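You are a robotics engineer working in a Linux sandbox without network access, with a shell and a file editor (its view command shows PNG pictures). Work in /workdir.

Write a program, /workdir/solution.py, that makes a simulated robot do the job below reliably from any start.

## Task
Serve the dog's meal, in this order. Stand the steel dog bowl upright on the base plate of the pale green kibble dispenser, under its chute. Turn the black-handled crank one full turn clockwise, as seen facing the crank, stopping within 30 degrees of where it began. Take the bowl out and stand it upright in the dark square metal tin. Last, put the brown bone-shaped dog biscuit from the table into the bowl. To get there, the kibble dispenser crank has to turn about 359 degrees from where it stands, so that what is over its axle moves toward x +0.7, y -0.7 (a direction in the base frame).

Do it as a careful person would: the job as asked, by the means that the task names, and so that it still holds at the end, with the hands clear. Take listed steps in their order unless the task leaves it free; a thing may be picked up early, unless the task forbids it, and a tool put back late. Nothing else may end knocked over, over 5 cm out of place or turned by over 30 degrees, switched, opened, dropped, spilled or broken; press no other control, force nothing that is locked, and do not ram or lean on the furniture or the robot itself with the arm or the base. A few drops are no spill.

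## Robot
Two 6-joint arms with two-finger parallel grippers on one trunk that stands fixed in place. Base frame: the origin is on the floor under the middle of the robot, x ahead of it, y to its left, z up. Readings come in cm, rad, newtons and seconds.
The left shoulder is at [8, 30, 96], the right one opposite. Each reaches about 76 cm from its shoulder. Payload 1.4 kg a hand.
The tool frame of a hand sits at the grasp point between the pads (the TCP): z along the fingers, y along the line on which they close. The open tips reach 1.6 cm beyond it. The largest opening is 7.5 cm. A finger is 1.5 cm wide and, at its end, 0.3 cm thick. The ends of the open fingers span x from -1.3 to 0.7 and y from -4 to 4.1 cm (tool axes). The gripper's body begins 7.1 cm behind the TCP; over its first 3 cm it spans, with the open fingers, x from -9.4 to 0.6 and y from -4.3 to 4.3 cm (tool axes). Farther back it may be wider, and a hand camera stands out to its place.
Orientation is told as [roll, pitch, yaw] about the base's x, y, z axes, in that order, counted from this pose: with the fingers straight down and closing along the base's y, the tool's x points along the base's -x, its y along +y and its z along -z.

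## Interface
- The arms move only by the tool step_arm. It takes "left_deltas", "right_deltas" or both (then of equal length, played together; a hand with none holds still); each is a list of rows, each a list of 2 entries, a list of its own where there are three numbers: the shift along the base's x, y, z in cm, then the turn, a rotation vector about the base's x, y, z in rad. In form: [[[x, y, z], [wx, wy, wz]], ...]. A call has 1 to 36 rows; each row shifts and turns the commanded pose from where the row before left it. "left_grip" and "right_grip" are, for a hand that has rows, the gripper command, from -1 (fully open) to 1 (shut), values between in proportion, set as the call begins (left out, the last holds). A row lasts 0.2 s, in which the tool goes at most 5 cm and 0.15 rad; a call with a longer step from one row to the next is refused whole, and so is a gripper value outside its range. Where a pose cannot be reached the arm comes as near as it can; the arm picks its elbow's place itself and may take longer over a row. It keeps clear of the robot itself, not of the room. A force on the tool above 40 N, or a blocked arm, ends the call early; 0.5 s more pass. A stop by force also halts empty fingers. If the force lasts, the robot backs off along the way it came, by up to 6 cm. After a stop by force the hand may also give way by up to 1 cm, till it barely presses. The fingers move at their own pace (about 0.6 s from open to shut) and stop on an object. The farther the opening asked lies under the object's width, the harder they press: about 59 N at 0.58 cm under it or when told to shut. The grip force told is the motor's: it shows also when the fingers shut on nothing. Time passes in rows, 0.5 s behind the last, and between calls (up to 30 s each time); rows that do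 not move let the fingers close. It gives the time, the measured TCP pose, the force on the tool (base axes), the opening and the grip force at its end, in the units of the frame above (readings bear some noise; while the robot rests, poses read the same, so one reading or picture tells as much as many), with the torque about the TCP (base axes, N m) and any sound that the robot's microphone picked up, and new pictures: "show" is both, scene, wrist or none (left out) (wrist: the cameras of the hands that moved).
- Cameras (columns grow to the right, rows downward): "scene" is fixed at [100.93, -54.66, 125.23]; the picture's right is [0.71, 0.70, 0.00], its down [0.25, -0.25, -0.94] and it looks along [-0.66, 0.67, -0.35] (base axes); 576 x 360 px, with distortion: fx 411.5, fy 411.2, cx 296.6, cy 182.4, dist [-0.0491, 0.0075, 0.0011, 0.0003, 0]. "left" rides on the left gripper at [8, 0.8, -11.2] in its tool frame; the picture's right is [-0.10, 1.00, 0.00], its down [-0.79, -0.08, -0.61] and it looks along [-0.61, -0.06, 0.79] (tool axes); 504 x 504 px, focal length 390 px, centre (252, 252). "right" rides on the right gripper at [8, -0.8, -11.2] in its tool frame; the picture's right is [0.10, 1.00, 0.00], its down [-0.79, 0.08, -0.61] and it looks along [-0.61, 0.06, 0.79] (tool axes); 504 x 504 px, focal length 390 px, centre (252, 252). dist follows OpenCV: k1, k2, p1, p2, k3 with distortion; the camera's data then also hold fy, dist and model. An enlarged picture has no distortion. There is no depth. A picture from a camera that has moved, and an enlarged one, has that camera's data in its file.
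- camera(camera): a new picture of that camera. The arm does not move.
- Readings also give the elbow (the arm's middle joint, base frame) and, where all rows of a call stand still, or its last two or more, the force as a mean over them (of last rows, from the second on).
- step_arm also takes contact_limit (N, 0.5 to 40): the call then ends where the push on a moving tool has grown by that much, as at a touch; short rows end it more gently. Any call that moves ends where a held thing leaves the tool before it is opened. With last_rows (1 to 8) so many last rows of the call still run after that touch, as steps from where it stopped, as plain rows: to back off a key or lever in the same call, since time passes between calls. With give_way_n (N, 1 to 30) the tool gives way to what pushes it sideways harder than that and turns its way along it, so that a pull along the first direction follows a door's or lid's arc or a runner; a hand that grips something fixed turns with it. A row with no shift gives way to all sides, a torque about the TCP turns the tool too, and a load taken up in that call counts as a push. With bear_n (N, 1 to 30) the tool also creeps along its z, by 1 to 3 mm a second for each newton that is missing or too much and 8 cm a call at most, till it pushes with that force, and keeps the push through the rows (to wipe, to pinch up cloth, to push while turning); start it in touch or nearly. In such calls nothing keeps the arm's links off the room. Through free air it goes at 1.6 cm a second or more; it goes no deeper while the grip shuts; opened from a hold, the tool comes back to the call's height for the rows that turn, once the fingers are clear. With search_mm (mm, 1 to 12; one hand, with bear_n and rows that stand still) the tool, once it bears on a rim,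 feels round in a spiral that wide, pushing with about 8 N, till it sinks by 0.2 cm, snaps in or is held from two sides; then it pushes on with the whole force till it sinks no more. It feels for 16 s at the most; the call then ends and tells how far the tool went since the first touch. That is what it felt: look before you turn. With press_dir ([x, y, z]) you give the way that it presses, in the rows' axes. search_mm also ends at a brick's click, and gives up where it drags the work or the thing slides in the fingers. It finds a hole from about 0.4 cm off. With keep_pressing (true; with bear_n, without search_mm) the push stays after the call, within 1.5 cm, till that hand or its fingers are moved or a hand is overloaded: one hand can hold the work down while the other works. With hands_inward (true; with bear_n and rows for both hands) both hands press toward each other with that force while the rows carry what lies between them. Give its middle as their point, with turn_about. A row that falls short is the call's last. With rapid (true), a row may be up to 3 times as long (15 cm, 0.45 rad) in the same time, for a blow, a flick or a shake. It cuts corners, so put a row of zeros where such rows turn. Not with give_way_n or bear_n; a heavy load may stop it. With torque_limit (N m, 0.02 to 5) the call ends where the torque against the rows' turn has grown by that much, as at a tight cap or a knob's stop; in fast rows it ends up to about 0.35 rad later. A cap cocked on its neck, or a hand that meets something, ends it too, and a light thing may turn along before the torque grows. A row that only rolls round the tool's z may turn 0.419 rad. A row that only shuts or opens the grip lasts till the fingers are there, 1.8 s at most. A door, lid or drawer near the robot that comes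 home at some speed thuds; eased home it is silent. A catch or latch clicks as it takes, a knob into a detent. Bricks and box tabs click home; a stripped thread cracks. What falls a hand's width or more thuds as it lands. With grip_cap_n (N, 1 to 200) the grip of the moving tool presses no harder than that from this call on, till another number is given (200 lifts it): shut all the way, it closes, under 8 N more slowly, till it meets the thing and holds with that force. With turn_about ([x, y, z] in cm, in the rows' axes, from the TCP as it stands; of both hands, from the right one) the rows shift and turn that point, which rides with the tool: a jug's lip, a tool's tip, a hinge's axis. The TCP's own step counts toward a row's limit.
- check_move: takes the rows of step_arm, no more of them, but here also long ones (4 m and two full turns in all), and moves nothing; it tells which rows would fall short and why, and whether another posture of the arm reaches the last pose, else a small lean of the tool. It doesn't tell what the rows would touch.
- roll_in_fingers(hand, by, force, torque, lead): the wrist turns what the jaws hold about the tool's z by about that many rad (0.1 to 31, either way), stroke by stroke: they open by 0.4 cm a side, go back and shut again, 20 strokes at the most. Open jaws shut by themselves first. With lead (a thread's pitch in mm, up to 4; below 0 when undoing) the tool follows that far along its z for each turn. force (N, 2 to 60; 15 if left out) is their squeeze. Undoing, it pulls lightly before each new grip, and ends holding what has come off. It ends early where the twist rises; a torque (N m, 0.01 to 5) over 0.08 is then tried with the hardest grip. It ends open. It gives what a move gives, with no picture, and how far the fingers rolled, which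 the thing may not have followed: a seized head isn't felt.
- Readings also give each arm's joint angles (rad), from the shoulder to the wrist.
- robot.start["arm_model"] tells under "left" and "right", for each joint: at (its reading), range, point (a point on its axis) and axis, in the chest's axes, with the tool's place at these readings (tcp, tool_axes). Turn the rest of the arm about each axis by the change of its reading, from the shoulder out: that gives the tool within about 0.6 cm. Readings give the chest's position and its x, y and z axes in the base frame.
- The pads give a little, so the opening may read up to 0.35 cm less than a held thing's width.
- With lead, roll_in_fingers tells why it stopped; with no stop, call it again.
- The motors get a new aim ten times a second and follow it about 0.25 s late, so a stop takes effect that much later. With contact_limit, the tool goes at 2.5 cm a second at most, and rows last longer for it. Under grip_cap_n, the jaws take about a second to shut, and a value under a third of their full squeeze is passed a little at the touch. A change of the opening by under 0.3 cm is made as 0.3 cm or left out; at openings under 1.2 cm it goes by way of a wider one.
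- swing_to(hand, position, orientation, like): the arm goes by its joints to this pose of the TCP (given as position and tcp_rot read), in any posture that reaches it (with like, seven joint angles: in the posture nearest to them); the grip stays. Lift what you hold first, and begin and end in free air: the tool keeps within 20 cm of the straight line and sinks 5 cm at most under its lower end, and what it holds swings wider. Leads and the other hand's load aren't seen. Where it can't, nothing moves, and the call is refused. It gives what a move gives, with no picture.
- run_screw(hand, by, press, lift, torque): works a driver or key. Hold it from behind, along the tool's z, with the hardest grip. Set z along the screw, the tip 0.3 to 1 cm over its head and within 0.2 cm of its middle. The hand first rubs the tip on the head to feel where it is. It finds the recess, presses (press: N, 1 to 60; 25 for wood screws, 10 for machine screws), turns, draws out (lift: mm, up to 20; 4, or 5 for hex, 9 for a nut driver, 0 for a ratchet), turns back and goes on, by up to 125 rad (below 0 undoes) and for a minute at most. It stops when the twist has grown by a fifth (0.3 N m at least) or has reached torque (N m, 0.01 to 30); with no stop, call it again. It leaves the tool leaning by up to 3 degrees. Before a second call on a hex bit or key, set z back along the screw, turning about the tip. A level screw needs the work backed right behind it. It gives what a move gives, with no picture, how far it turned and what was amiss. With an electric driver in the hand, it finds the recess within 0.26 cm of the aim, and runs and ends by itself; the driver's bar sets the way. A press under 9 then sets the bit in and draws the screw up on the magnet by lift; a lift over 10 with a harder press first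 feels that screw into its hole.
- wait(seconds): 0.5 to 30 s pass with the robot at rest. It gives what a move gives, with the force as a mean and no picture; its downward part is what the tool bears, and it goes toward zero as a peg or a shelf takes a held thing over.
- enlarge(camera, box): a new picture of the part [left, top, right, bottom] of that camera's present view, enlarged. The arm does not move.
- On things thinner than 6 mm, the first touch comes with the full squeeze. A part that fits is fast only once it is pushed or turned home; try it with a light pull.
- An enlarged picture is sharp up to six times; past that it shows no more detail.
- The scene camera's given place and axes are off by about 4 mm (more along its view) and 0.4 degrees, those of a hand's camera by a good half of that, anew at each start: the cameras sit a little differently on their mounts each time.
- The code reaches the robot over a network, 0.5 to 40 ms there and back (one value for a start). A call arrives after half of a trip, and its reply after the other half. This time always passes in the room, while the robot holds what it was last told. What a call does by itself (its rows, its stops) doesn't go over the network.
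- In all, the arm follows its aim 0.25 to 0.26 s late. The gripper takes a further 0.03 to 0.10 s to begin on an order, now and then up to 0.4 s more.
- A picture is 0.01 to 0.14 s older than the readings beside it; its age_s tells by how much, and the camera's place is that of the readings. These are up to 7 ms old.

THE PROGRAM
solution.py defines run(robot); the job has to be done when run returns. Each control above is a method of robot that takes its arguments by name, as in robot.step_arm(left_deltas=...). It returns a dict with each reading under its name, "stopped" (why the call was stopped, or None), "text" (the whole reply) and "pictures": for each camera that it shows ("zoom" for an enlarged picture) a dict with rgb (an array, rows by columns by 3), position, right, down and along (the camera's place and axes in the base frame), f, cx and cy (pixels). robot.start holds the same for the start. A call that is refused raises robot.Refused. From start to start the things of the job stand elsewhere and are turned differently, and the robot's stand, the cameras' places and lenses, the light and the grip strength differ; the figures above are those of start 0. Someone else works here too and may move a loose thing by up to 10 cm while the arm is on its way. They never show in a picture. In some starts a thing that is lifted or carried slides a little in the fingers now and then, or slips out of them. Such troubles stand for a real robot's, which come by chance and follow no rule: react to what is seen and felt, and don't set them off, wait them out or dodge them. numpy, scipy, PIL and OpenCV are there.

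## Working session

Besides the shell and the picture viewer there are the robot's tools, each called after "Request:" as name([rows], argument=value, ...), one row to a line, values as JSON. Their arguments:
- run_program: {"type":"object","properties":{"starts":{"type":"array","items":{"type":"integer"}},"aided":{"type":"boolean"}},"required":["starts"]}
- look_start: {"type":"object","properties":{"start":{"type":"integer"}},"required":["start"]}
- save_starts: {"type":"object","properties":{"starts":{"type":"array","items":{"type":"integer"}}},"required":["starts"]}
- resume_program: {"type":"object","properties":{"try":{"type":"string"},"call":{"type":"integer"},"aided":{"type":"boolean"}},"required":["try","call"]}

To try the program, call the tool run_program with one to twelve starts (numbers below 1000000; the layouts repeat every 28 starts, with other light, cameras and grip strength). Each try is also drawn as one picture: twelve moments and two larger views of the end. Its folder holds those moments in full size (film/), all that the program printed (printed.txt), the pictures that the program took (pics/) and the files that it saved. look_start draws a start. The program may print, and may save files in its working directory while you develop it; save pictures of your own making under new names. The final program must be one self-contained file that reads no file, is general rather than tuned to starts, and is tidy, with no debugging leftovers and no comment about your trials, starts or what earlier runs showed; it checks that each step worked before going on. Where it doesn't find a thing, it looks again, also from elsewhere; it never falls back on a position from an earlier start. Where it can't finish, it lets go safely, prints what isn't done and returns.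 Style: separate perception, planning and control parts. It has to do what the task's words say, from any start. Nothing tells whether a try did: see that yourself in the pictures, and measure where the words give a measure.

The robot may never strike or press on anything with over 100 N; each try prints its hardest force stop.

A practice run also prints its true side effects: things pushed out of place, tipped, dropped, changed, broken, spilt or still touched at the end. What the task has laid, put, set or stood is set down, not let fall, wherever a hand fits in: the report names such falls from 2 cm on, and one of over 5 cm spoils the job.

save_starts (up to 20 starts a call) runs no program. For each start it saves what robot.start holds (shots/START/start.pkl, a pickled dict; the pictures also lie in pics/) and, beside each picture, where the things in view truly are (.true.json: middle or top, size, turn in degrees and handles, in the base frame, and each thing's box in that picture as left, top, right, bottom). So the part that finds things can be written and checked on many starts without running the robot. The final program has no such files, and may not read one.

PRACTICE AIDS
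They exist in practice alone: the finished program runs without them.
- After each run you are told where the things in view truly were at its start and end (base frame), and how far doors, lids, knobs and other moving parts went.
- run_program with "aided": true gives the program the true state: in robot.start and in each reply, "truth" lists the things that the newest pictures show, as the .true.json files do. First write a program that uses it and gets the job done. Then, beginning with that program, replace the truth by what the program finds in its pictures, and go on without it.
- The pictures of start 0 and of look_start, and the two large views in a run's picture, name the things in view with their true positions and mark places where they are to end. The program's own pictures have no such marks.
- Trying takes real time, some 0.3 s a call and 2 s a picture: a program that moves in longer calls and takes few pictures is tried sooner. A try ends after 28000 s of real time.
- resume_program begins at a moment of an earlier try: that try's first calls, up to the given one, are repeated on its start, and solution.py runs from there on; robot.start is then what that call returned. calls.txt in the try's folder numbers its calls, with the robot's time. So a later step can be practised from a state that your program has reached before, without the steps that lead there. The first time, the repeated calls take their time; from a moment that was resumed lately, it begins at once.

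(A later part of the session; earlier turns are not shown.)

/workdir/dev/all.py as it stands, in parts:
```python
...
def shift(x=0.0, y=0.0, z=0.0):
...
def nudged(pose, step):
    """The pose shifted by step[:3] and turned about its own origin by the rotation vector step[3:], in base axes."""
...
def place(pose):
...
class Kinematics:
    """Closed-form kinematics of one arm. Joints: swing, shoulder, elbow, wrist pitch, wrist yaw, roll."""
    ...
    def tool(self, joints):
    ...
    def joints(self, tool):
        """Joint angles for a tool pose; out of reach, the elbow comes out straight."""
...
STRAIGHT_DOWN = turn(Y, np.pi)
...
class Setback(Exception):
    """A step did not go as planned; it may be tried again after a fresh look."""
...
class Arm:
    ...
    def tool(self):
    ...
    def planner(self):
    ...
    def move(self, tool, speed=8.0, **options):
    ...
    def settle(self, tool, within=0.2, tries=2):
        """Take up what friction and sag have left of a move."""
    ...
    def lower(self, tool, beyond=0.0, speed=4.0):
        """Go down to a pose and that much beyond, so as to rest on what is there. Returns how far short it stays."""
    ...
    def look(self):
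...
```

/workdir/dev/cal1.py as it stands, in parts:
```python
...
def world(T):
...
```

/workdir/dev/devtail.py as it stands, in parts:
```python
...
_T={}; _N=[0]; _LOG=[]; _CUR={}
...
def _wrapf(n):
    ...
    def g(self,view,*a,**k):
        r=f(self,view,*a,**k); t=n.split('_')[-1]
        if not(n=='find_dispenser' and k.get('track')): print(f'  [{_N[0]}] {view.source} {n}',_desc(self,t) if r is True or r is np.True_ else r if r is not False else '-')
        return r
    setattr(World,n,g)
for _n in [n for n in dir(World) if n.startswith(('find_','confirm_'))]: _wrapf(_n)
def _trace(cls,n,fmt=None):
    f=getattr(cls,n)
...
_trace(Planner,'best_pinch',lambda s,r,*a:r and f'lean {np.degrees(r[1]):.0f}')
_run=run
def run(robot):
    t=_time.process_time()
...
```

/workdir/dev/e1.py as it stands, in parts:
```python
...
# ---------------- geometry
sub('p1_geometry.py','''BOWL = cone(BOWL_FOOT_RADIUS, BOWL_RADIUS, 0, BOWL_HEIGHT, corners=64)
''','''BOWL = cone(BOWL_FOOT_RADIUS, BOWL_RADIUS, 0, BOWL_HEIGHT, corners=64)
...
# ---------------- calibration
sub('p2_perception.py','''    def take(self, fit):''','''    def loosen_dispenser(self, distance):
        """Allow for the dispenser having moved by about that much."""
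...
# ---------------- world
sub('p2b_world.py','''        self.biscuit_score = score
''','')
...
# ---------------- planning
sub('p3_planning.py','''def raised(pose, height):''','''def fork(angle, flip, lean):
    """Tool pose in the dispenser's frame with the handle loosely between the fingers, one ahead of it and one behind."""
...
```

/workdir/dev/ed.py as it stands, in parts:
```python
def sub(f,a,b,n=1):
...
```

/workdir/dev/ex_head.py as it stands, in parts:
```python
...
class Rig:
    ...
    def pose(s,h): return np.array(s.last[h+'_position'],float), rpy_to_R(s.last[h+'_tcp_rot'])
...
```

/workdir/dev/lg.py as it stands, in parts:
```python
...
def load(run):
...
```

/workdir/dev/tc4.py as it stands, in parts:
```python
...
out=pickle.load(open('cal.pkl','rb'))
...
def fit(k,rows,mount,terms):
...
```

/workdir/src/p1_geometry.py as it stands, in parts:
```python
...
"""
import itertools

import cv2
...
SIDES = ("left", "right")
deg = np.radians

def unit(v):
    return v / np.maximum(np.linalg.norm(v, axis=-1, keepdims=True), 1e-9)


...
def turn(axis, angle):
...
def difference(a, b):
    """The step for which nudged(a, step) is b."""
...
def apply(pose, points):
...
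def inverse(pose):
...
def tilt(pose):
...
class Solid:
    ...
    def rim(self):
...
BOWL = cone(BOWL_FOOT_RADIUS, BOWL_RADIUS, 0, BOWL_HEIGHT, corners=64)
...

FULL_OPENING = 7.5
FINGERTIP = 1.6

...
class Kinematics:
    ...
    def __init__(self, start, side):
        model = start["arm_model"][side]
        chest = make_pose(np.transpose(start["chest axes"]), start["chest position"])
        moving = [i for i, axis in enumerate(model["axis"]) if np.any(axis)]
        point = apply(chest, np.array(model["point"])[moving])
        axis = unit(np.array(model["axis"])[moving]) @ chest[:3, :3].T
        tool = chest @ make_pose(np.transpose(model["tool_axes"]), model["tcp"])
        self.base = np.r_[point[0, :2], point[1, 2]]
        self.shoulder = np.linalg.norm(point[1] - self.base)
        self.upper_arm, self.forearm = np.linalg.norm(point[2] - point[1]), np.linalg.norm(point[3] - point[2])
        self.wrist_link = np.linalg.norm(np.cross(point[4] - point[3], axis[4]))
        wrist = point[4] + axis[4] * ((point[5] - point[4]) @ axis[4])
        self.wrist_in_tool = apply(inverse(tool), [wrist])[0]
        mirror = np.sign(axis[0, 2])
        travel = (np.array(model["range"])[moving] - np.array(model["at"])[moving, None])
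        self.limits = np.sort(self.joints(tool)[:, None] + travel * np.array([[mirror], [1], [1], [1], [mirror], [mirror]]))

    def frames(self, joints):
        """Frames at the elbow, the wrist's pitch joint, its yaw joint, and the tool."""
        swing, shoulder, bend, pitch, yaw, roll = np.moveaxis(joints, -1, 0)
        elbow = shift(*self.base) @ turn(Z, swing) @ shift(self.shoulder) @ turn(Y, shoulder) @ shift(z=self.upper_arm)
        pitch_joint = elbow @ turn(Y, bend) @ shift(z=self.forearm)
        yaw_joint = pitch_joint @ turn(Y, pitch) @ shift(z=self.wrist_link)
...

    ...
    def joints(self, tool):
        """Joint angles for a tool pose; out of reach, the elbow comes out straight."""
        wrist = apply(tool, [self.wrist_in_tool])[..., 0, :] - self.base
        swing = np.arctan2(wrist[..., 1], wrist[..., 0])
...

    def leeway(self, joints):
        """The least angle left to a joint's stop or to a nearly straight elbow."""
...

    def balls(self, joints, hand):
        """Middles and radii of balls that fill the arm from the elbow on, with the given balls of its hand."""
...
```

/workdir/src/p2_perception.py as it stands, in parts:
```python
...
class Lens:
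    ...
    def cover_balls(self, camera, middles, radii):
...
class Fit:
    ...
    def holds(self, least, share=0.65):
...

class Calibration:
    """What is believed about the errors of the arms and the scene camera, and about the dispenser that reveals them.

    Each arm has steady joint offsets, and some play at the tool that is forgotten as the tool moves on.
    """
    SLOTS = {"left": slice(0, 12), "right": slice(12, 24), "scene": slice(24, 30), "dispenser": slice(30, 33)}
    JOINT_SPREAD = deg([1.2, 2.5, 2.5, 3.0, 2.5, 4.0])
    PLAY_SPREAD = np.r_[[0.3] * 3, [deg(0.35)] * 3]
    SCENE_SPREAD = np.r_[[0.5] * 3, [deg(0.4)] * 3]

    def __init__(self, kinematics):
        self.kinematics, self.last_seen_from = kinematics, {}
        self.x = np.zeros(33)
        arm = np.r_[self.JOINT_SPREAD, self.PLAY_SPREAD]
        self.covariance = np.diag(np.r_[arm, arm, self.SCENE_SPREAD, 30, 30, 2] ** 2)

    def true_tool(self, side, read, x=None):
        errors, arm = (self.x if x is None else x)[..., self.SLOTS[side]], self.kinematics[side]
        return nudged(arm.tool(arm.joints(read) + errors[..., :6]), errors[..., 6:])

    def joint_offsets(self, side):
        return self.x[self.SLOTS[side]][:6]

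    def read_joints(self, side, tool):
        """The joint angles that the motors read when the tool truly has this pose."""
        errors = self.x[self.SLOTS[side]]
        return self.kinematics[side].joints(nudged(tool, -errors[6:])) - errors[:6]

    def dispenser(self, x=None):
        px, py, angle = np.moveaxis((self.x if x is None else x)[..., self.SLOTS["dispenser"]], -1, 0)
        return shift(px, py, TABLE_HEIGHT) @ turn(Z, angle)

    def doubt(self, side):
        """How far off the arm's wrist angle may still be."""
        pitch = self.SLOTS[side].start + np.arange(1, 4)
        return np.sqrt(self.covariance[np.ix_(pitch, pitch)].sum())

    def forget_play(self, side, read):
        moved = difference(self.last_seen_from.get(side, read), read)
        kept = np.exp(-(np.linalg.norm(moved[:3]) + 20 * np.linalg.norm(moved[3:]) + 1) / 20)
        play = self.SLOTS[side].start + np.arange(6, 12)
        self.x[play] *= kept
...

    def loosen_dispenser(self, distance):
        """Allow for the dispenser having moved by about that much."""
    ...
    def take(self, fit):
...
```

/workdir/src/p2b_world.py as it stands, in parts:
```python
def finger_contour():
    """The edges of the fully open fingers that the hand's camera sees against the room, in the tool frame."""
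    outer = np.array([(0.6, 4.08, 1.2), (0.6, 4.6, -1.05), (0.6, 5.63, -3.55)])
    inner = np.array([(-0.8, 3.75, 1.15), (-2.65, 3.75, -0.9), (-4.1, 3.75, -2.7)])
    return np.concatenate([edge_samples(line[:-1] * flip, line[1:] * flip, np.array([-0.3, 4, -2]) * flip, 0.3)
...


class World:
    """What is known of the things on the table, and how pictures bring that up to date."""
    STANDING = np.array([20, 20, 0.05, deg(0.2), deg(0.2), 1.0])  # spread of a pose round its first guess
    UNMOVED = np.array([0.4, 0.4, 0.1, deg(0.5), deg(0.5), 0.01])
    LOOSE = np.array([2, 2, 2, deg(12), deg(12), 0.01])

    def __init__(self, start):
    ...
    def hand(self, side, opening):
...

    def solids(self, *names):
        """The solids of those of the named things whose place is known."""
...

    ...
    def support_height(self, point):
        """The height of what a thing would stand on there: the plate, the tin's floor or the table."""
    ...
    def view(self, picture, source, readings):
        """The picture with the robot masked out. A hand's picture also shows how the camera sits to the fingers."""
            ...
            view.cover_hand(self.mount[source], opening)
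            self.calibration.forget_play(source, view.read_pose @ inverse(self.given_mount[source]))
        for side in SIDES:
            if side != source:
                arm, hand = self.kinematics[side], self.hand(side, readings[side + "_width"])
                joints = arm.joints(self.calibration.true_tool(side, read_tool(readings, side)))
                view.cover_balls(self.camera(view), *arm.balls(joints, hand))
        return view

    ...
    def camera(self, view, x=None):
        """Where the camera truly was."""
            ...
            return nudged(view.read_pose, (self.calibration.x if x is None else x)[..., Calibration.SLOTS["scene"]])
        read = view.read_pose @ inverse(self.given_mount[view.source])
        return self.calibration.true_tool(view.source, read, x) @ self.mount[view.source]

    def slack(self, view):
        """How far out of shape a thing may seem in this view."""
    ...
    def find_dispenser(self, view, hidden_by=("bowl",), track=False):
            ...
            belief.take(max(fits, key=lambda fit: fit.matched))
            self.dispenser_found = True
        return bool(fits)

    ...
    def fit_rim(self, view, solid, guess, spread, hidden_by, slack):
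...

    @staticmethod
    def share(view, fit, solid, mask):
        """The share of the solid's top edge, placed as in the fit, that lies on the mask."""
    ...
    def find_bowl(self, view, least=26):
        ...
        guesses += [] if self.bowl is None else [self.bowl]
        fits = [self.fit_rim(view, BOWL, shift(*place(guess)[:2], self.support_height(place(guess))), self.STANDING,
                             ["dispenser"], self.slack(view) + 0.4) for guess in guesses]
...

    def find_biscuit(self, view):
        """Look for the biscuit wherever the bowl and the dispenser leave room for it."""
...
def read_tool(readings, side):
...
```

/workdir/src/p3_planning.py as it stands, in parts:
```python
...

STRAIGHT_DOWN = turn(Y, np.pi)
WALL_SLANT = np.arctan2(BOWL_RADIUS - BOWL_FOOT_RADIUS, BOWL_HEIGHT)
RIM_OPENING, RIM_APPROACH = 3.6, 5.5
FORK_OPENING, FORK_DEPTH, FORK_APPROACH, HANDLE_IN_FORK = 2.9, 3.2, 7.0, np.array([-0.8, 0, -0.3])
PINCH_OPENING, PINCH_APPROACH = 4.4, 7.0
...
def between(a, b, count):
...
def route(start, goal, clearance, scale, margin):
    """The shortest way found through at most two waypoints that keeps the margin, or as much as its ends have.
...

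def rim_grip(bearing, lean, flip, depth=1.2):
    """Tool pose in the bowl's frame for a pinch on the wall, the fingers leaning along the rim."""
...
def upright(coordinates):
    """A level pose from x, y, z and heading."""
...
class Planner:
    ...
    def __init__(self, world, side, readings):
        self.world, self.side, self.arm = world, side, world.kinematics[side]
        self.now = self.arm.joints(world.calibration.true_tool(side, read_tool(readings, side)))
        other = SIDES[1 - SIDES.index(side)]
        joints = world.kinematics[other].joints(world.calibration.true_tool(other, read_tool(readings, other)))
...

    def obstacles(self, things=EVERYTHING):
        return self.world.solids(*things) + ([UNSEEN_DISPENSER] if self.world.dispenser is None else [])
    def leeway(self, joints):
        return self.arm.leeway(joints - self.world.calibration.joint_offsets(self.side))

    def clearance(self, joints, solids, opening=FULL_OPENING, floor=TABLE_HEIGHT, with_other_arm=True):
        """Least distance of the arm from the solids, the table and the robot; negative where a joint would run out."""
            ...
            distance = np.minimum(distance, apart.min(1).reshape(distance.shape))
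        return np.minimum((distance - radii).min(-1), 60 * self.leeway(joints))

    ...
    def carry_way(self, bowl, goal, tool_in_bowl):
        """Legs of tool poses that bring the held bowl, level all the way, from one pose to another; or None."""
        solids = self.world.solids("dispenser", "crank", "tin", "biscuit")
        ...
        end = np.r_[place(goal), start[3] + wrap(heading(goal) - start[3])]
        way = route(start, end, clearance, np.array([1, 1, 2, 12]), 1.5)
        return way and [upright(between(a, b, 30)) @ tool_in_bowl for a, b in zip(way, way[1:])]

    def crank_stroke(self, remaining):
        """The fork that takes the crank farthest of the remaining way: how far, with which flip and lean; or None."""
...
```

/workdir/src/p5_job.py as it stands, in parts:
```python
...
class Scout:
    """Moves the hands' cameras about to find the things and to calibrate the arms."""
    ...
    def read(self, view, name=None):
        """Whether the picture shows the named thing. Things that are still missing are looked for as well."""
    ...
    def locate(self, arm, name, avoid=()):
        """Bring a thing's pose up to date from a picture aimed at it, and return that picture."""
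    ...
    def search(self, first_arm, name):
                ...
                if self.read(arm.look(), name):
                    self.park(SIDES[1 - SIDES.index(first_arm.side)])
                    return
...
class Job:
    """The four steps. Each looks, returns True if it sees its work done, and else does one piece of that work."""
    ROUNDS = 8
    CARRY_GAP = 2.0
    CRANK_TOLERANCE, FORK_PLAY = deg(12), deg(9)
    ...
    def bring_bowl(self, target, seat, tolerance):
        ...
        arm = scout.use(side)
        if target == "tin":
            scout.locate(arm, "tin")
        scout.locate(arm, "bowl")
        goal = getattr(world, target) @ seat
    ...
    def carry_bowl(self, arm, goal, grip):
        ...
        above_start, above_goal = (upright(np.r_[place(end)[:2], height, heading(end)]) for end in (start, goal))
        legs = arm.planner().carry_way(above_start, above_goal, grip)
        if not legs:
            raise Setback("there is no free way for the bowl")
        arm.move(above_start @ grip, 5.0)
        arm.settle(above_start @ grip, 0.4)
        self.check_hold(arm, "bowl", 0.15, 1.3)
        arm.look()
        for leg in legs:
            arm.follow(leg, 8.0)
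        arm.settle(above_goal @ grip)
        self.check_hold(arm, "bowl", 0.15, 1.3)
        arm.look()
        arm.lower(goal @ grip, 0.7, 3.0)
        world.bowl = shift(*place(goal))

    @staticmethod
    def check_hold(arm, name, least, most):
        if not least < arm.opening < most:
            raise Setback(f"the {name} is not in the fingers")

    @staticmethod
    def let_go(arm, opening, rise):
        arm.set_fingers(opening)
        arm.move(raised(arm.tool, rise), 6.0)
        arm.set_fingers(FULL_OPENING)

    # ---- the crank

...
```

```bash
cd /workdir/dev; cat > tc5.py <<'EOF'
from tc4 import *
import tc4
models=[['off','base']+m for m in ([],['mount'],['sign'],['flex'],['gear'],['mount','sign'],['mount','flex'],['mount','gear'])]
print([m[2:] for m in models]); P=[]
for (s,side),(rows,mount,given) in out.items():
    k=Kinematics(load(f'012_start{s}')[1],side)
    R=[fit(k,rows,mount,m) for m in models]
    print(s,side[0],' | '.join(f'{r[0]:3.0f} {r[1]:.2f} {r[2]:.2f}' for r in R)); P.append((s,side,R[1][3],R[5][3],R[6][3]))
f=lambda x:np.r_[x[:3],np.degrees(x[3:])].round(1)
for s,side,p,p2,p3 in P: print(s,side[0],'off',np.degrees(p['off']).round(1),'base',f(p['base']),'mount',f(p['mount']),'sign',np.degrees(p2['sign'][1:]).round(1))
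EOF
python3 tc5.py
```

```text
[[], ['mount'], ['sign'], ['flex'], ['gear'], ['mount', 'sign'], ['mount', 'flex'], ['mount', 'gear']]
0 l  90 0.24 0.38 |  68 0.23 0.29 |  87 0.25 0.39 |  83 0.22 0.34 |  79 0.18 0.31 |  65 0.22 0.35 |  64 0.22 0.34 |  58 0.17 0.24
0 r  72 0.28 0.37 |  66 0.27 0.35 |  65 0.30 0.36 |  55 0.28 0.30 |  53 0.26 0.26 |  62 0.29 0.35 |  54 0.28 0.31 |  47 0.23 0.28
5 l  72 0.23 0.29 |  50 0.13 0.27 |  64 0.20 0.28 |  54 0.20 0.27 |  56 0.17 0.32 |  43 0.14 0.25 |  41 0.12 0.26 |  41 0.14 0.23
5 r  71 0.26 0.40 |  64 0.23 0.41 |  60 0.23 0.39 |  50 0.26 0.35 |  50 0.27 0.37 |  56 0.24 0.38 |  47 0.25 0.33 |  44 0.23 0.29
16 l  64 0.23 0.27 |  42 0.21 0.30 |  59 0.24 0.30 |  60 0.23 0.29 |  52 0.25 0.28 |  38 0.20 0.35 |  36 0.18 0.25 |  34 0.19 0.27
16 r  80 0.22 0.45 |  55 0.27 0.29 |  69 0.24 0.38 |  53 0.19 0.31 |  66 0.19 0.38 |  54 0.30 0.28 |  47 0.22 0.34 |  44 0.23 0.29
21 l  53 0.18 0.28 |  37 0.18 0.26 |  47 0.18 0.27 |  41 0.16 0.23 |  33 0.17 0.19 |  34 0.21 0.26 |  28 0.18 0.20 |  28 0.18 0.19
21 r  87 0.28 0.41 |  63 0.22 0.33 |  84 0.28 0.40 |  81 0.28 0.38 |  81 0.28 0.41 |  62 0.22 0.37 |  61 0.22 0.30 |  61 0.21 0.30
35 l  69 0.22 0.32 |  45 0.21 0.23 |  61 0.22 0.29 |  52 0.20 0.31 |  56 0.22 0.27 |  40 0.20 0.30 |  36 0.18 0.26 |  37 0.20 0.25
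35 r  83 0.21 0.30 |  71 0.22 0.28 |  64 0.23 0.32 |  62 0.24 0.23 |  60 0.23 0.26 |  58 0.20 0.29 |  57 0.17 0.23 |  51 0.19 0.20
0 l off [ 0.2  1.5 -0.3  5.8  0.6 -2. ] base [ 2.2  0.4 -0.   0.3 -0.7  0. ] mount [-0.1 -0.1 -0.1 -0.3  0.1  0.1] sign [ 0.2 -0.   0.5 -0.   0.1]
0 r off [-0.2  0.7 -0.6 -2.4  0.8  0. ] base [-1.7  0.2 -0.4  0.2 -0.8 -0. ] mount [ 0.   0.  -0.1 -0.1  0.  -0.2] sign [ 0.1 -0.1 -0.2  0.1  0.1]
5 l off [-0.3  1.3 -0.3 -1.3 -0.8  2.5] base [-0.7 -0.3  0.3  0.5 -1.1 -0. ] mount [ 0.1  0.2 -0.3 -0.1 -0.  -0.1] sign [ 0.1 -0.  -0.1 -0.   0.2]
5 r off [-0.3  0.4 -0.4  1.3 -0.9  2.5] base [ 0.  -0.4 -0.5  0.2 -0.3 -0. ] mount [ 0.1  0.1 -0.1 -0.1 -0.2  0.2] sign [ 0.1 -0.   0.1  0.2  0.1]
16 l off [ 0.2 -0.5  1.  -1.2 -0.   2.8] base [-0.3 -0.5  0.1  0.4 -0.4  0. ] mount [ 0.   0.2 -0.3  0.3 -0.3  0.3] sign [-0.   0.1 -0.1  0.   0.2]
16 r off [-0.5 -0.4 -0.4 -2.5 -1.   0.5] base [-1.4 -0.  -0.6 -0.3 -0.5 -0.1] mount [ 0.   0.1 -0.2 -0.2 -0.2 -0. ] sign [-0.  -0.  -0.   0.1  0.1]
21 l off [-0.   0.9  0.2  0.1 -0.1 -0.1] base [ 0.2  0.   0.2  0.5 -1.  -0. ] mount [ 0.   0.2 -0.4  0.  -0.  -0.1] sign [ 0.1  0.   0.  -0.   0.1]
21 r off [-0.7  0.8  0.8  0.  -2.1 -1.4] base [ 0.3  0.   0.1 -0.1 -0.8 -0.1] mount [-0.   0.2 -0.3  0.1 -0.1 -0.3] sign [0.1 0.1 0.  0.  0.1]
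35 l off [ 0.4  0.6  0.1  0.4  1.2 -0.7] base [ 0.2  0.2  0.2  0.7 -0.7  0. ] mount [ 0.   0.1 -0.1 -0.2 -0.1 -0.3] sign [ 0.1 -0.   0.7 -0.   0.1]
35 r off [-0.6  0.6  0.3  2.6 -1.9  0.6] base [ 1.1 -0.2 -0.5  0.2 -0.8 -0.1] mount [ 0.   0.2 -0.3 -0.1 -0.1  0.1] sign [0.1 0.1 0.2 0.2 0.1]
```

```bash
cd /workdir/dev; cat > tc6.py <<'EOF'
from tc4 import *
E=[]
for (s,side),(rows,mount,given) in out.items():
    k=Kinematics(load(f'012_start{s}')[1],side); P=fit(k,rows,shift(0.06,0,-0.24)@mount,['off','base'])[3]; sg=1 if side=='left' else -1
    B=shift(*k.base)@nudged(np.eye(4),P['base'])@shift(*-k.base); e=[]
    for p in ((40,30,88.5),(35,30,80),(45,30,80),(55,30,80),(45,15,80),(45,0,80)):
        t=shift(p[0],sg*p[1],p[2])@STRAIGHT_DOWN; e.append(place(B@k.tool(k.joints(t)+P['off']))-place(t))
    E.append(e); print(s,side[0],np.array(e).round(1).tolist()[:5:2],'base',P['base'][:3].round(1),np.degrees(P['base'][3:5]).round(1),np.degrees(P['off']).round(1))
print(np.mean(E,0),np.std(E,0))
EOF
python3 tc6.py
```

```text
0 l [[-0.1, 0.2, 0.2], [-0.1, 0.2, 0.1], [-0.0, 1.1, -0.0]] base [ 2.2  0.5 -0.3] [ 0.2 -1.3] [ 0.   1.8 -0.2  5.7  0.6 -2.2]
0 r [[-0.2, -0.0, -0.3], [-0.1, 0.0, -0.3], [-0.1, 0.4, -0.3]] base [-1.5  0.3 -0.5] [ 0.2 -1.1] [-0.2  0.8 -0.5 -2.4  0.8 -0.1]
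5 l [[-0.0, 0.1, 0.3], [-0.0, 0.1, 0.2], [-0.1, -0.0, 0.1]] base [-0.7 -0.3  0.4] [ 0.4 -1. ] [-0.2  1.3 -0.2 -1.4 -0.8  2.6]
5 r [[-0.3, -0.1, -0.2], [-0.3, -0.1, -0.2], [-0.2, -0.3, -0.2]] base [ 0.1 -0.3 -0.4] [ 0.2 -0.4] [-0.4  0.4  0.   1.  -0.9  2.9]
16 l [[-0.3, -0.0, 0.3], [-0.2, 0.1, 0.4], [-0.1, 0.1, 0.3]] base [-0.4 -0.5  0.2] [ 0.7 -0.2] [ 0.2 -0.8  1.1 -1.2 -0.   3.2]
16 r [[0.0, -0.0, -0.0], [0.1, -0.1, 0.1], [0.1, 0.3, 0.1]] base [-1.3  0.  -0.5] [-0.2 -0.8] [-0.5 -0.2  0.1 -2.9 -1.   0.5]
21 l [[-0.1, 0.2, 0.3], [-0.1, 0.3, 0.2], [-0.1, 0.4, 0.0]] base [0.  0.1 0.3] [ 0.6 -0.9] [-0.   1.   0.1  0.1 -0.  -0.2]
21 r [[-0.2, -0.1, -0.0], [-0.3, -0.2, -0.0], [-0.2, -0.5, -0.1]] base [ 0.3 -0.2  0.2] [-0.2 -0.7] [-0.6  0.8  0.8  0.  -2.  -1.5]
35 l [[0.0, 0.1, 0.3], [0.0, 0.2, 0.3], [0.1, 0.4, 0.1]] base [0.3 0.2 0.3] [ 0.7 -0.8] [ 0.4  0.6  0.3  0.3  1.4 -0.9]
35 r [[-0.2, 0.0, -0.1], [-0.2, -0.0, -0.1], [-0.1, -0.5, -0.0]] base [ 1.  -0.2 -0.2] [ 0.1 -0.9] [-0.6  0.9  0.3  2.4 -1.9  0.8]
[[-0.12  0.02  0.06]
 [-0.13  0.08  0.06]
 [-0.11  0.04  0.07]
 [-0.47  0.01  0.03]
 [-0.07  0.12 -0.01]
 [ 0.04  0.17 -0.15]] [[0.11 0.09 0.23]
 [0.15 0.1  0.24]
 [0.13 0.15 0.23]
 [0.13 0.2  0.25]
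 [0.1  0.46 0.16]
 [0.13 0.74 0.16]]
```

```bash
cd /workdir/dev; cat > e2.py <<'EOF'
from ed import *
between('p2_perception.py','class Calibration:','    def dispenser(self, x=None):','''class Calibration:
    """What is believed about the errors of the arms and the scene camera, and about the dispenser that reveals them.

    Each arm has steady joint offsets, which leave the tool's place nearly true in its home pose; a small error of its
    mounting, counted from that place; and some play at the tool that is forgotten as the tool moves on.
    """
    SLOTS = {"left": slice(0, 18), "right": slice(18, 36), "scene": slice(36, 42), "dispenser": slice(42, 45)}
    JOINT_SPREAD = deg([0.6, 1.0, 0.8, 3.0, 2.0, 3.0])
    MOUNTING_SPREAD = np.r_[0.25, 0.25, 0.25, deg([0.45, 0.8, 0.1])]
    PLAY_SPREAD = np.r_[[0.18] * 3, [deg(0.3)] * 3]
    SCENE_SPREAD = np.r_[[0.7] * 3, [deg(0.5)] * 3]

    def __init__(self, kinematics):
        self.kinematics, self.last_seen_from = kinematics, {}
        arm = np.r_[self.JOINT_SPREAD, self.MOUNTING_SPREAD, self.PLAY_SPREAD]
        self.covariance = np.diag(np.r_[arm, arm, self.SCENE_SPREAD, 30, 30, 2] ** 2)
        self.x = np.zeros(len(self.covariance))

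    def mounting(self, side, errors):
        arm = self.kinematics[side]
        displaced = place(arm.tool(arm.home + errors[..., :6]))
        return nudged(shift(*place(arm.tool(arm.home))), errors[..., 6:12]) @ shift(*np.moveaxis(-displaced, -1, 0))

    def true_tool(self, side, read, x=None):
        errors, arm = (self.x if x is None else x)[..., self.SLOTS[side]], self.kinematics[side]
        return nudged(self.mounting(side, errors) @ arm.tool(arm.joints(read) + errors[..., :6]), errors[..., 12:])

    def read_joints(self, side, tool):
        """The joint angles that the motors read when the tool truly has this pose."""
        errors = self.x[self.SLOTS[side]]
        return self.kinematics[side].joints(inverse(self.mounting(side, errors)) @ nudged(tool, -errors[12:])) - errors[:6]

    def true_arm(self, side):
        """The arm's kinematics with the errors put in."""
        errors = self.x[self.SLOTS[side]]
        return self.kinematics[side].corrected(self.mounting(side, errors), errors[:6])

''')
sub('p2_perception.py','np.arange(6, 12)','np.arange(12, 18)')
sub('p1_geometry.py','import itertools\n','import copy\nimport itertools\n')
sub('p1_geometry.py','''        self.limits = np.sort(self.joints(tool)[:, None] + travel * np.array([[mirror], [1], [1], [1], [mirror], [mirror]]))
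''','''        self.home = self.joints(shift(HOME_REACH, self.base[1], HOME_HEIGHT) @ STRAIGHT_DOWN)
        self.limits = np.sort(self.joints(tool)[:, None] + travel * np.array([[mirror], [1], [1], [1], [mirror], [mirror]]))

    def corrected(self, mounting, offsets):
        """The same arm with its base moved by the mounting and its joints' stops by the offsets."""
        arm = copy.copy(self)
        arm.mounting, arm.limits = mounting, self.limits + offsets[:, None]
        return arm
''')
sub('p1_geometry.py','''        self.base = np.r_[point[0, :2], point[1, 2]]
''','''        self.base, self.mounting = np.r_[point[0, :2], point[1, 2]], np.eye(4)
''')
sub('p1_geometry.py','''        elbow = shift(*self.base) @ turn(Z, swing) @ shift(self.shoulder) @ turn(Y, shoulder) @ shift(z=self.upper_arm)
''','''        elbow = self.mounting @ shift(*self.base) @ turn(Z, swing) @ shift(self.shoulder) @ turn(Y, shoulder) \\
            @ shift(z=self.upper_arm)
''')
sub('p1_geometry.py','''        wrist = apply(tool, [self.wrist_in_tool])''','''        tool = inverse(self.mounting) @ tool
        wrist = apply(tool, [self.wrist_in_tool])''')
sub('p1_geometry.py','''FULL_OPENING = 7.5
''','''STRAIGHT_DOWN = turn(Y, np.pi)
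HOME_REACH, HOME_HEIGHT = 40.0, 86.0
FULL_OPENING = 7.5
''')
sub('p3_planning.py','STRAIGHT_DOWN = turn(Y, np.pi)\n','')
sub('p3_planning.py','world, side, world.kinematics[side]','world, side, world.calibration.true_arm(side)')
between('p3_planning.py','        other = SIDES[1 - SIDES.index(side)]','    def obstacles','''        self.other_arm = world.arm_balls(other_side(side), readings)

''')
between('p3_planning.py','    def leeway(self, joints):','    def clearance','')
sub('p3_planning.py','self.leeway(','self.arm.leeway(',0)
sub('p3_planning.py','RIM_OPENING, RIM_APPROACH = 3.6, 5.5','RIM_OPENING, RIM_APPROACH = 3.0, 6.0')
sub('p3_planning.py','depth=1.2','depth=1.7')
sub('p1_geometry.py','''def unit(v):''','''def other_side(side):
    return SIDES[1 - SIDES.index(side)]


def unit(v):''')
sub('p2b_world.py','''                arm, hand = self.kinematics[side], self.hand(side, readings[side + "_width"])
                joints = arm.joints(self.calibration.true_tool(side, read_tool(readings, side)))
                view.cover_balls(self.camera(view), *arm.balls(joints, hand))
''','''                view.cover_balls(self.camera(view), *self.arm_balls(side, readings))
''')
sub('p2b_world.py','''    def solids(self, *names):''','''    def arm_balls(self, side, readings):
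        arm = self.calibration.true_arm(side)
        joints = arm.joints(self.calibration.true_tool(side, read_tool(readings, side)))
        return arm.balls(joints, self.hand(side, readings[side + "_width"]))

    def solids(self, *names):''')
sub('p2b_world.py','''    outer = np.array([(0.6, 4.08, 1.2), (0.6, 4.6, -1.05), (0.6, 5.63, -3.55)])
    inner = np.array([(-0.8, 3.75, 1.15), (-2.65, 3.75, -0.9), (-4.1, 3.75, -2.7)])''','''    outer = np.array([(0.66, 4.08, 0.96), (0.66, 4.6, -1.29), (0.66, 5.63, -3.79)])
    inner = np.array([(-0.74, 3.75, 0.91), (-2.59, 3.75, -1.14), (-4.04, 3.75, -2.94)])''')
sub('p2b_world.py','''            self.dispenser_found = True
''','''            belief.loosen_dispenser(0.5 if view.source == "scene" else 0.05)
            self.dispenser_found = True
''')
between('p2b_world.py','        fits = [self.fit_rim(view, BOWL, shift(','    def find_biscuit','''        guesses = [shift(*place(guess)[:2], self.support_height(place(guess))) for guess in guesses]
        for spread, needed in ((self.STANDING, least), (self.LEANING, 1.5 * least)):
            fits = [self.fit_rim(view, BOWL, guess, spread, ["dispenser"], self.slack(view) + 0.4) for guess in guesses]
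            fits = [fit for fit in fits if fit.holds(needed, 0.7)]
            if fits:
                self.take_bowl(max(fits, key=lambda fit: fit.matched))
                return True
        return False

    def confirm_bowl(self, view):
        """Whether the bowl is still where it was, from as little as a short piece of its rim."""
        fit = self.fit_rim(view, BOWL, self.bowl, self.UNMOVED, ["dispenser"], 0.7)
        if fit.holds(12, 0.7):
            self.take_bowl(fit)
        return fit.holds(12, 0.7)

    def take_bowl(self, fit):
        self.calibration.take(fit)
        self.bowl = fit.pose

    def find_held_bowl(self, view, tool, grip):
        """The tool's pose in the frame of the bowl that it holds, starting from what it was; None if that is not seen."""
        fit = self.fit_rim(view, BOWL, tool @ inverse(grip), self.HELD, [], 1.0)
        return inverse(fit.pose) @ self.calibration.true_tool(view.source, self.read_of(view), fit.x) \\
            if fit.holds(15, 0.7) else None

''')
sub('p2b_world.py','''    LOOSE = np.array([2, 2, 2, deg(12), deg(12), 0.01])''','''    LEANING = np.array([20, 20, 1.0, deg(8), deg(8), 0.001])
    HELD = np.array([0.6, 0.6, 0.8, deg(5), deg(5), 0.001])''')
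sub('p2b_world.py','''        read = view.read_pose @ inverse(self.given_mount[view.source])
        return self.calibration.true_tool(view.source, read, x) @ self.mount[view.source]
''','''        return self.calibration.true_tool(view.source, self.read_of(view), x) @ self.mount[view.source]

    def read_of(self, view):
        """The tool's pose as it was read when its camera took the picture."""
        return view.read_pose @ inverse(self.given_mount[view.source])
''')
sub('p2b_world.py','''forget_play(source, view.read_pose @ inverse(self.given_mount[source]))''','''forget_play(source, self.read_of(view))''')
sub('p2b_world.py','''[20, 20, 0.05, deg(0.2), deg(0.2), 1.0]''','''[20, 20, 0.05, deg(0.2), deg(0.2), 1.0]''')
sub('p5_job.py','SIDES[1 - SIDES.index(side)]','other_side(side)',0)
sub('p5_job.py','SIDES[1 - SIDES.index(first_arm.side)]','other_side(first_arm.side)')
sub('p5_job.py','CARRY_GAP = 2.0','CARRY_GAP = 2.8')
sub('p5_job.py','''        if target == "tin":
            scout.locate(arm, "tin")
''','''        scout.locate(arm, target)
''')
between('p5_job.py','        legs = arm.planner().carry_way','    @staticmethod\n    def check_hold','''        arm.move(above_start @ grip, 5.0)
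        grip = self.check_bowl_in_hand(arm, grip)
        arm.settle(above_start @ grip, 0.4)
        stations = arm.planner().carry_way(above_start, above_goal, grip)
        if stations is None:
            raise Setback("there is no free way for the bowl")
        for station in stations:
            opening = arm.opening
            arm.move(station @ grip, 8.0)
            print('   lag', difference(station @ grip, arm.tool)[:3], arm.opening)
            if abs(arm.opening - opening) > 0.1:
                grip = self.check_bowl_in_hand(arm, grip)
        arm.settle(above_goal @ grip)
        grip = self.check_bowl_in_hand(arm, grip)
        arm.lower(goal @ grip, 0.7, 3.0)
        world.bowl = shift(*place(goal))

    def check_bowl_in_hand(self, arm, grip):
        """The tool's pose in the bowl's frame as the hand's camera shows it now."""
        self.check_hold(arm, "bowl", 0.15, 1.3)
        seen = self.world.find_held_bowl(arm.look(), arm.tool, grip)
        return grip if seen is None else seen

''')
between('p3_planning.py','        return way and [upright(between','    def crank_stroke','''        if way is None:
            return None
        legs = [between(a, b, int(np.linalg.norm((b - a) * scale) / 7) + 2)[1:] for a, b in zip(way, way[1:])]
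        return upright(np.concatenate(legs))

''')
sub('p3_planning.py','''        way = route(start, end, clearance, np.array([1, 1, 2, 12]), 1.5)
''','''        scale = np.array([1, 1, 2, 12])
        way = route(start, end, clearance, scale, 1.8)
''')
sub('p3_planning.py','Legs of tool poses that bring the held bowl, level all the way, from one pose to another; or None.','Level poses of the held bowl, a short move apart, that bring it from one pose to another; or None.')
EOF
python3 e2.py; python3 - <<'EOF'
s=open('/workdir/dev/devtail.py').read()
s=s.replace("""        r=f(self,view,*a,**k); t=n.split('_')[-1]
""","""        r=f(self,view,*a,**k); t=n.split('_')[-1]
        if n=='find_held_bowl':
            b=_T.get('dog food bowl',{}); p=a[0]@inverse(a[1] if r is None else r)
            print(f'  [{_N[0]}] held', 'NOT SEEN' if r is None else f'shift {difference(a[0]@inverse(a[1]),p)[:3]}',f'centre {apply(p,[(0,0,2.8)])[0]} tilt {np.degrees(tilt(p)):.0f} true',b.get('centre'),b.get('tilt')); return r
        if r is False and t!=_CUR.get('name') and n.startswith('find') and t!='crank': return r
""")
s=s.replace("_run=run\n","""_read=Scout.read
def _r(self,view,name=None):
    _CUR['name']=name; return _read(self,view,name)
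Scout.read=_r
_run=run
""")
open('/workdir/dev/devtail.py','w').write(s)
EOF
sed -i 's/ROUNDS = 8/ROUNDS = 4/' ../src/p5_job.py; ./mk.sh none.py
```

```text
(no output)
```

Request:
run_program(starts=[0], aided=true)

```text
start 0: the program ran to its end; ended at 203 s after 119 calls; force stops 0; side effects: none; picture: runs/013_start0/film.png
truly, at the start (base frame, cm): dog food bowl middle [38.1, 10.0, 77.8], turned -130.0 degrees; kibble dispenser stand top [61.5, 2.1, 76.2], turned -45.0 degrees; kibble dispenser crank middle [61.9, -2.3, 98.1], turned to 1.2 degrees (shut 0.0, open 360.0); brownie tray top [52.5, 30.8, 75.4], turned -126.0 degrees; dog biscuit middle [23.5, 16.3, 75.5], turned -144.0 degrees; brownie tray middle [52.5, 30.8, 77.0], turned -126.0 degrees; kibble dispenser middle [63.6, 4.2, 98.5], turned -45.0 degrees
truly, at the end (base frame, cm): dog food bowl middle [60.7, 1.0, 79.0], turned -144.0 degrees; kibble dispenser stand top [61.5, 2.2, 76.2], turned -45.0 degrees; kibble dispenser crank middle [57.1, 2.5, 97.9], turned to 175.1 degrees (shut 0.0, open 360.0); brownie tray top [52.5, 30.8, 75.4], turned -126.0 degrees; dog biscuit middle [23.5, 16.3, 75.5], turned -144.0 degrees; brownie tray middle [52.5, 30.8, 77.0], turned -126.0 degrees
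truly, parts that move: kibble dispenser crank turns from 0 (shut) to 360 (open) degrees: 1.2 at the start, 1.2 to 195.5 on the way, 175.1 at the end
 set_fingers (0,) -> 0.87
  [27] held NOT SEEN centre [35.96 11.88 78.93] tilt 7 true [34.5, 10.8, 78.7] 8
   lag [-0.   -0.05  0.32] 0.86
   lag [ 0.01  0.05 -0.16] 0.86
   lag [ 0.02 -0.05  0.01] 0.86
   lag [-0.09 -0.16 -0.02] 0.86
  [34] held NOT SEEN centre [61.78  1.92 81.76] tilt 0 true [60.2, 0.9, 81.8] 5
[38] lower left short 0.51 off [ 0.34 -0.22  0.51] F [0.0, -0.4, 0.5]
[40] set_fingers (3.0,) -> 2.96
[43] set_fingers (7.5,) -> 7.46
[43] bowl_transfer left -2.3 lean 20 flip 1 [150. 150.]
[43] bowl_transfer right -2.2 lean -45 flip -1 [135. 135.]
  [46] left find_dispenser [64.   4.2 75. ] -45 err [ 0.3 -0.1  0. ] 0
  [48] left find_bowl [61.1  1.  76.2] -0 err [ 0.4  0.  -0. ] -0
  [51] right find_dispenser [63.8  4.3 75. ] -45 err [0.2 0.1 0. ] 0
  [53] right find_dispenser [63.8  4.3 75. ] -45 err [0.2 0.1 0. ] 0
  [55] right find_dispenser [63.8  4.3 75. ] -45 err [0.2 0.1 0. ] 0
  [55] right find_crank 9 true 1.2
  [55] right find_bowl [61.3  1.4 75.5] -0 err [ 0.6  0.4 -0.7] 0
[55] crank_stroke 190 flip 0 lean 24
  [58] right find_crank 1 true 1.2
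[62] set_fingers (2.9,) -> 3.02
[65] set_fingers (7.5,) -> 7.5
Setback: the robot refused step_arm: row 1 steps farther than a row can; nothing moved.
  [68] right find_dispenser [63.9  4.2 75. ] -45 err [ 0.3 -0.   0. ] 0
  [68] right find_tin [52.8 30.5 75. ] 54 err [ 0.3 -0.3 -0. ] 0
  [68] right find_crank 32 true 20.1
  [68] right find_bowl [61.2  1.4 75.8] 0 err [ 0.5  0.4 -0.4] 0
[68] crank_stroke 168 flip 0 lean 24
  [72] right find_crank 22 true 20.1
[76] set_fingers (2.9,) -> 2.94
[84] set_fingers (7.5,) -> 7.5
Setback: the robot refused step_arm: row 1 steps farther than a row can; nothing moved.
  [87] right find_dispenser [63.8  4.2 75. ] -45 err [ 0.2 -0.   0. ] -0
  [87] right find_crank 57 true 80.4
  [89] right find_bowl [61.4  1.4 75.8] -0 err [ 0.7  0.4 -0.4] -0
[89] crank_stroke 138 flip 0 lean 8
  [92] right find_crank 85 true 80.4
Setback: the crank's handle is not where it was.
  [94] right find_dispenser [63.9  4.2 75. ] -45 err [0.3 0.  0. ] -0
  [94] right find_crank 80 true 80.4
  [94] right find_bowl [61.1  1.4 75.9] 0 err [ 0.4  0.4 -0.3] -0
[94] crank_stroke 120 flip 0 lean 24
  [97] right find_crank 79 true 80.4
[101] set_fingers (2.9,) -> 2.89
[114] set_fingers (7.5,) -> 7.5
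Setback: the robot refused step_arm: row 1 steps farther than a row can; nothing moved.
Not done: turn the crank one full turn; stand the bowl in the tin; put the biscuit into the bowl.
cpu 47
```

```bash
cd /workdir; head -24 runs/013_start0/printed.txt | cut -c1-170; cd dev; python3 lg.py 013;  python3 lg.py 013 17,18,19,27,34,48,55,58,87 0.8 3
```

```text
  [1] scene find_dispenser [63.9  4.5 75. ] -45 err [0.3 0.3 0. ] -0
  [1] scene find_bowl [38.7 10.1 75. ] 0 err [ 0.6  0.1 -0. ] 0
[1] bowl_transfer left -1.9 lean 20 flip 1 [150. 150.]
[1] bowl_transfer right -2.2 lean -45 flip -1 [135. 135.]
  [4] left find_dispenser [63.6  4.2 75. ] -45 err [ 0.  -0.1  0. ] 0
  [6] left find_dispenser [63.9  4.4 75. ] -45 err [0.3 0.2 0. ] 0
  [8] left find_dispenser [63.9  4.4 75. ] -45 err [0.3 0.2 0. ] 0
  [10] left find_bowl [38.2  9.9 75. ] 0 err [ 0.1 -0.1 -0. ] -0
[10] bowl_transfer left -2.2 lean 20 flip 1 [150. 150.]
[10] bowl_transfer right -2.2 lean -45 flip -1 [135. 135.]
[10] bowl_transfer left -2.2 lean 20 flip 1 [150. 150.]
[12] set_fingers (7.5,) -> 7.5
[17] set_fingers (3.0,) -> 3.03
  [18] left confirm_bowl [38.2  9.9 75. ] 0 err [ 0.1 -0.1 -0. ] -0
[21] lower left short 0.65 off [ 0.35 -0.29  0.65] F [-1.8, 3.6, 6.5]
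[25] set_fingers (0,) -> 0.87
  [27] held NOT SEEN centre [35.96 11.88 78.93] tilt 7 true [34.5, 10.8, 78.7] 8
   lag [-0.   -0.05  0.32] 0.86
   lag [ 0.01  0.05 -0.16] 0.86
   lag [ 0.02 -0.05  0.01] 0.86
   lag [-0.09 -0.16 -0.02] 0.86
  [34] held NOT SEEN centre [61.78  1.92 81.76] tilt 0 true [60.2, 0.9, 81.8] 5
[38] lower left short 0.51 off [ 0.34 -0.22  0.51] F [0.0, -0.4, 0.5]
[40] set_fingers (3.0,) -> 2.96
[(1, 's'), (4, 'l'), (6, 'l'), (8, 'l'), (10, 'l'), (18, 'l'), (27, 'l'), (34, 'l'), (46, 'l'), (48, 'l'), (51, 'r'), (53, 'r'), (55, 'r'), (58, 'r'), (68, 'r'), (72, 'r'), (87, 'r'), (89, 'r'), (92, 'r'), (94, 'r'), (97, 'r')]
```

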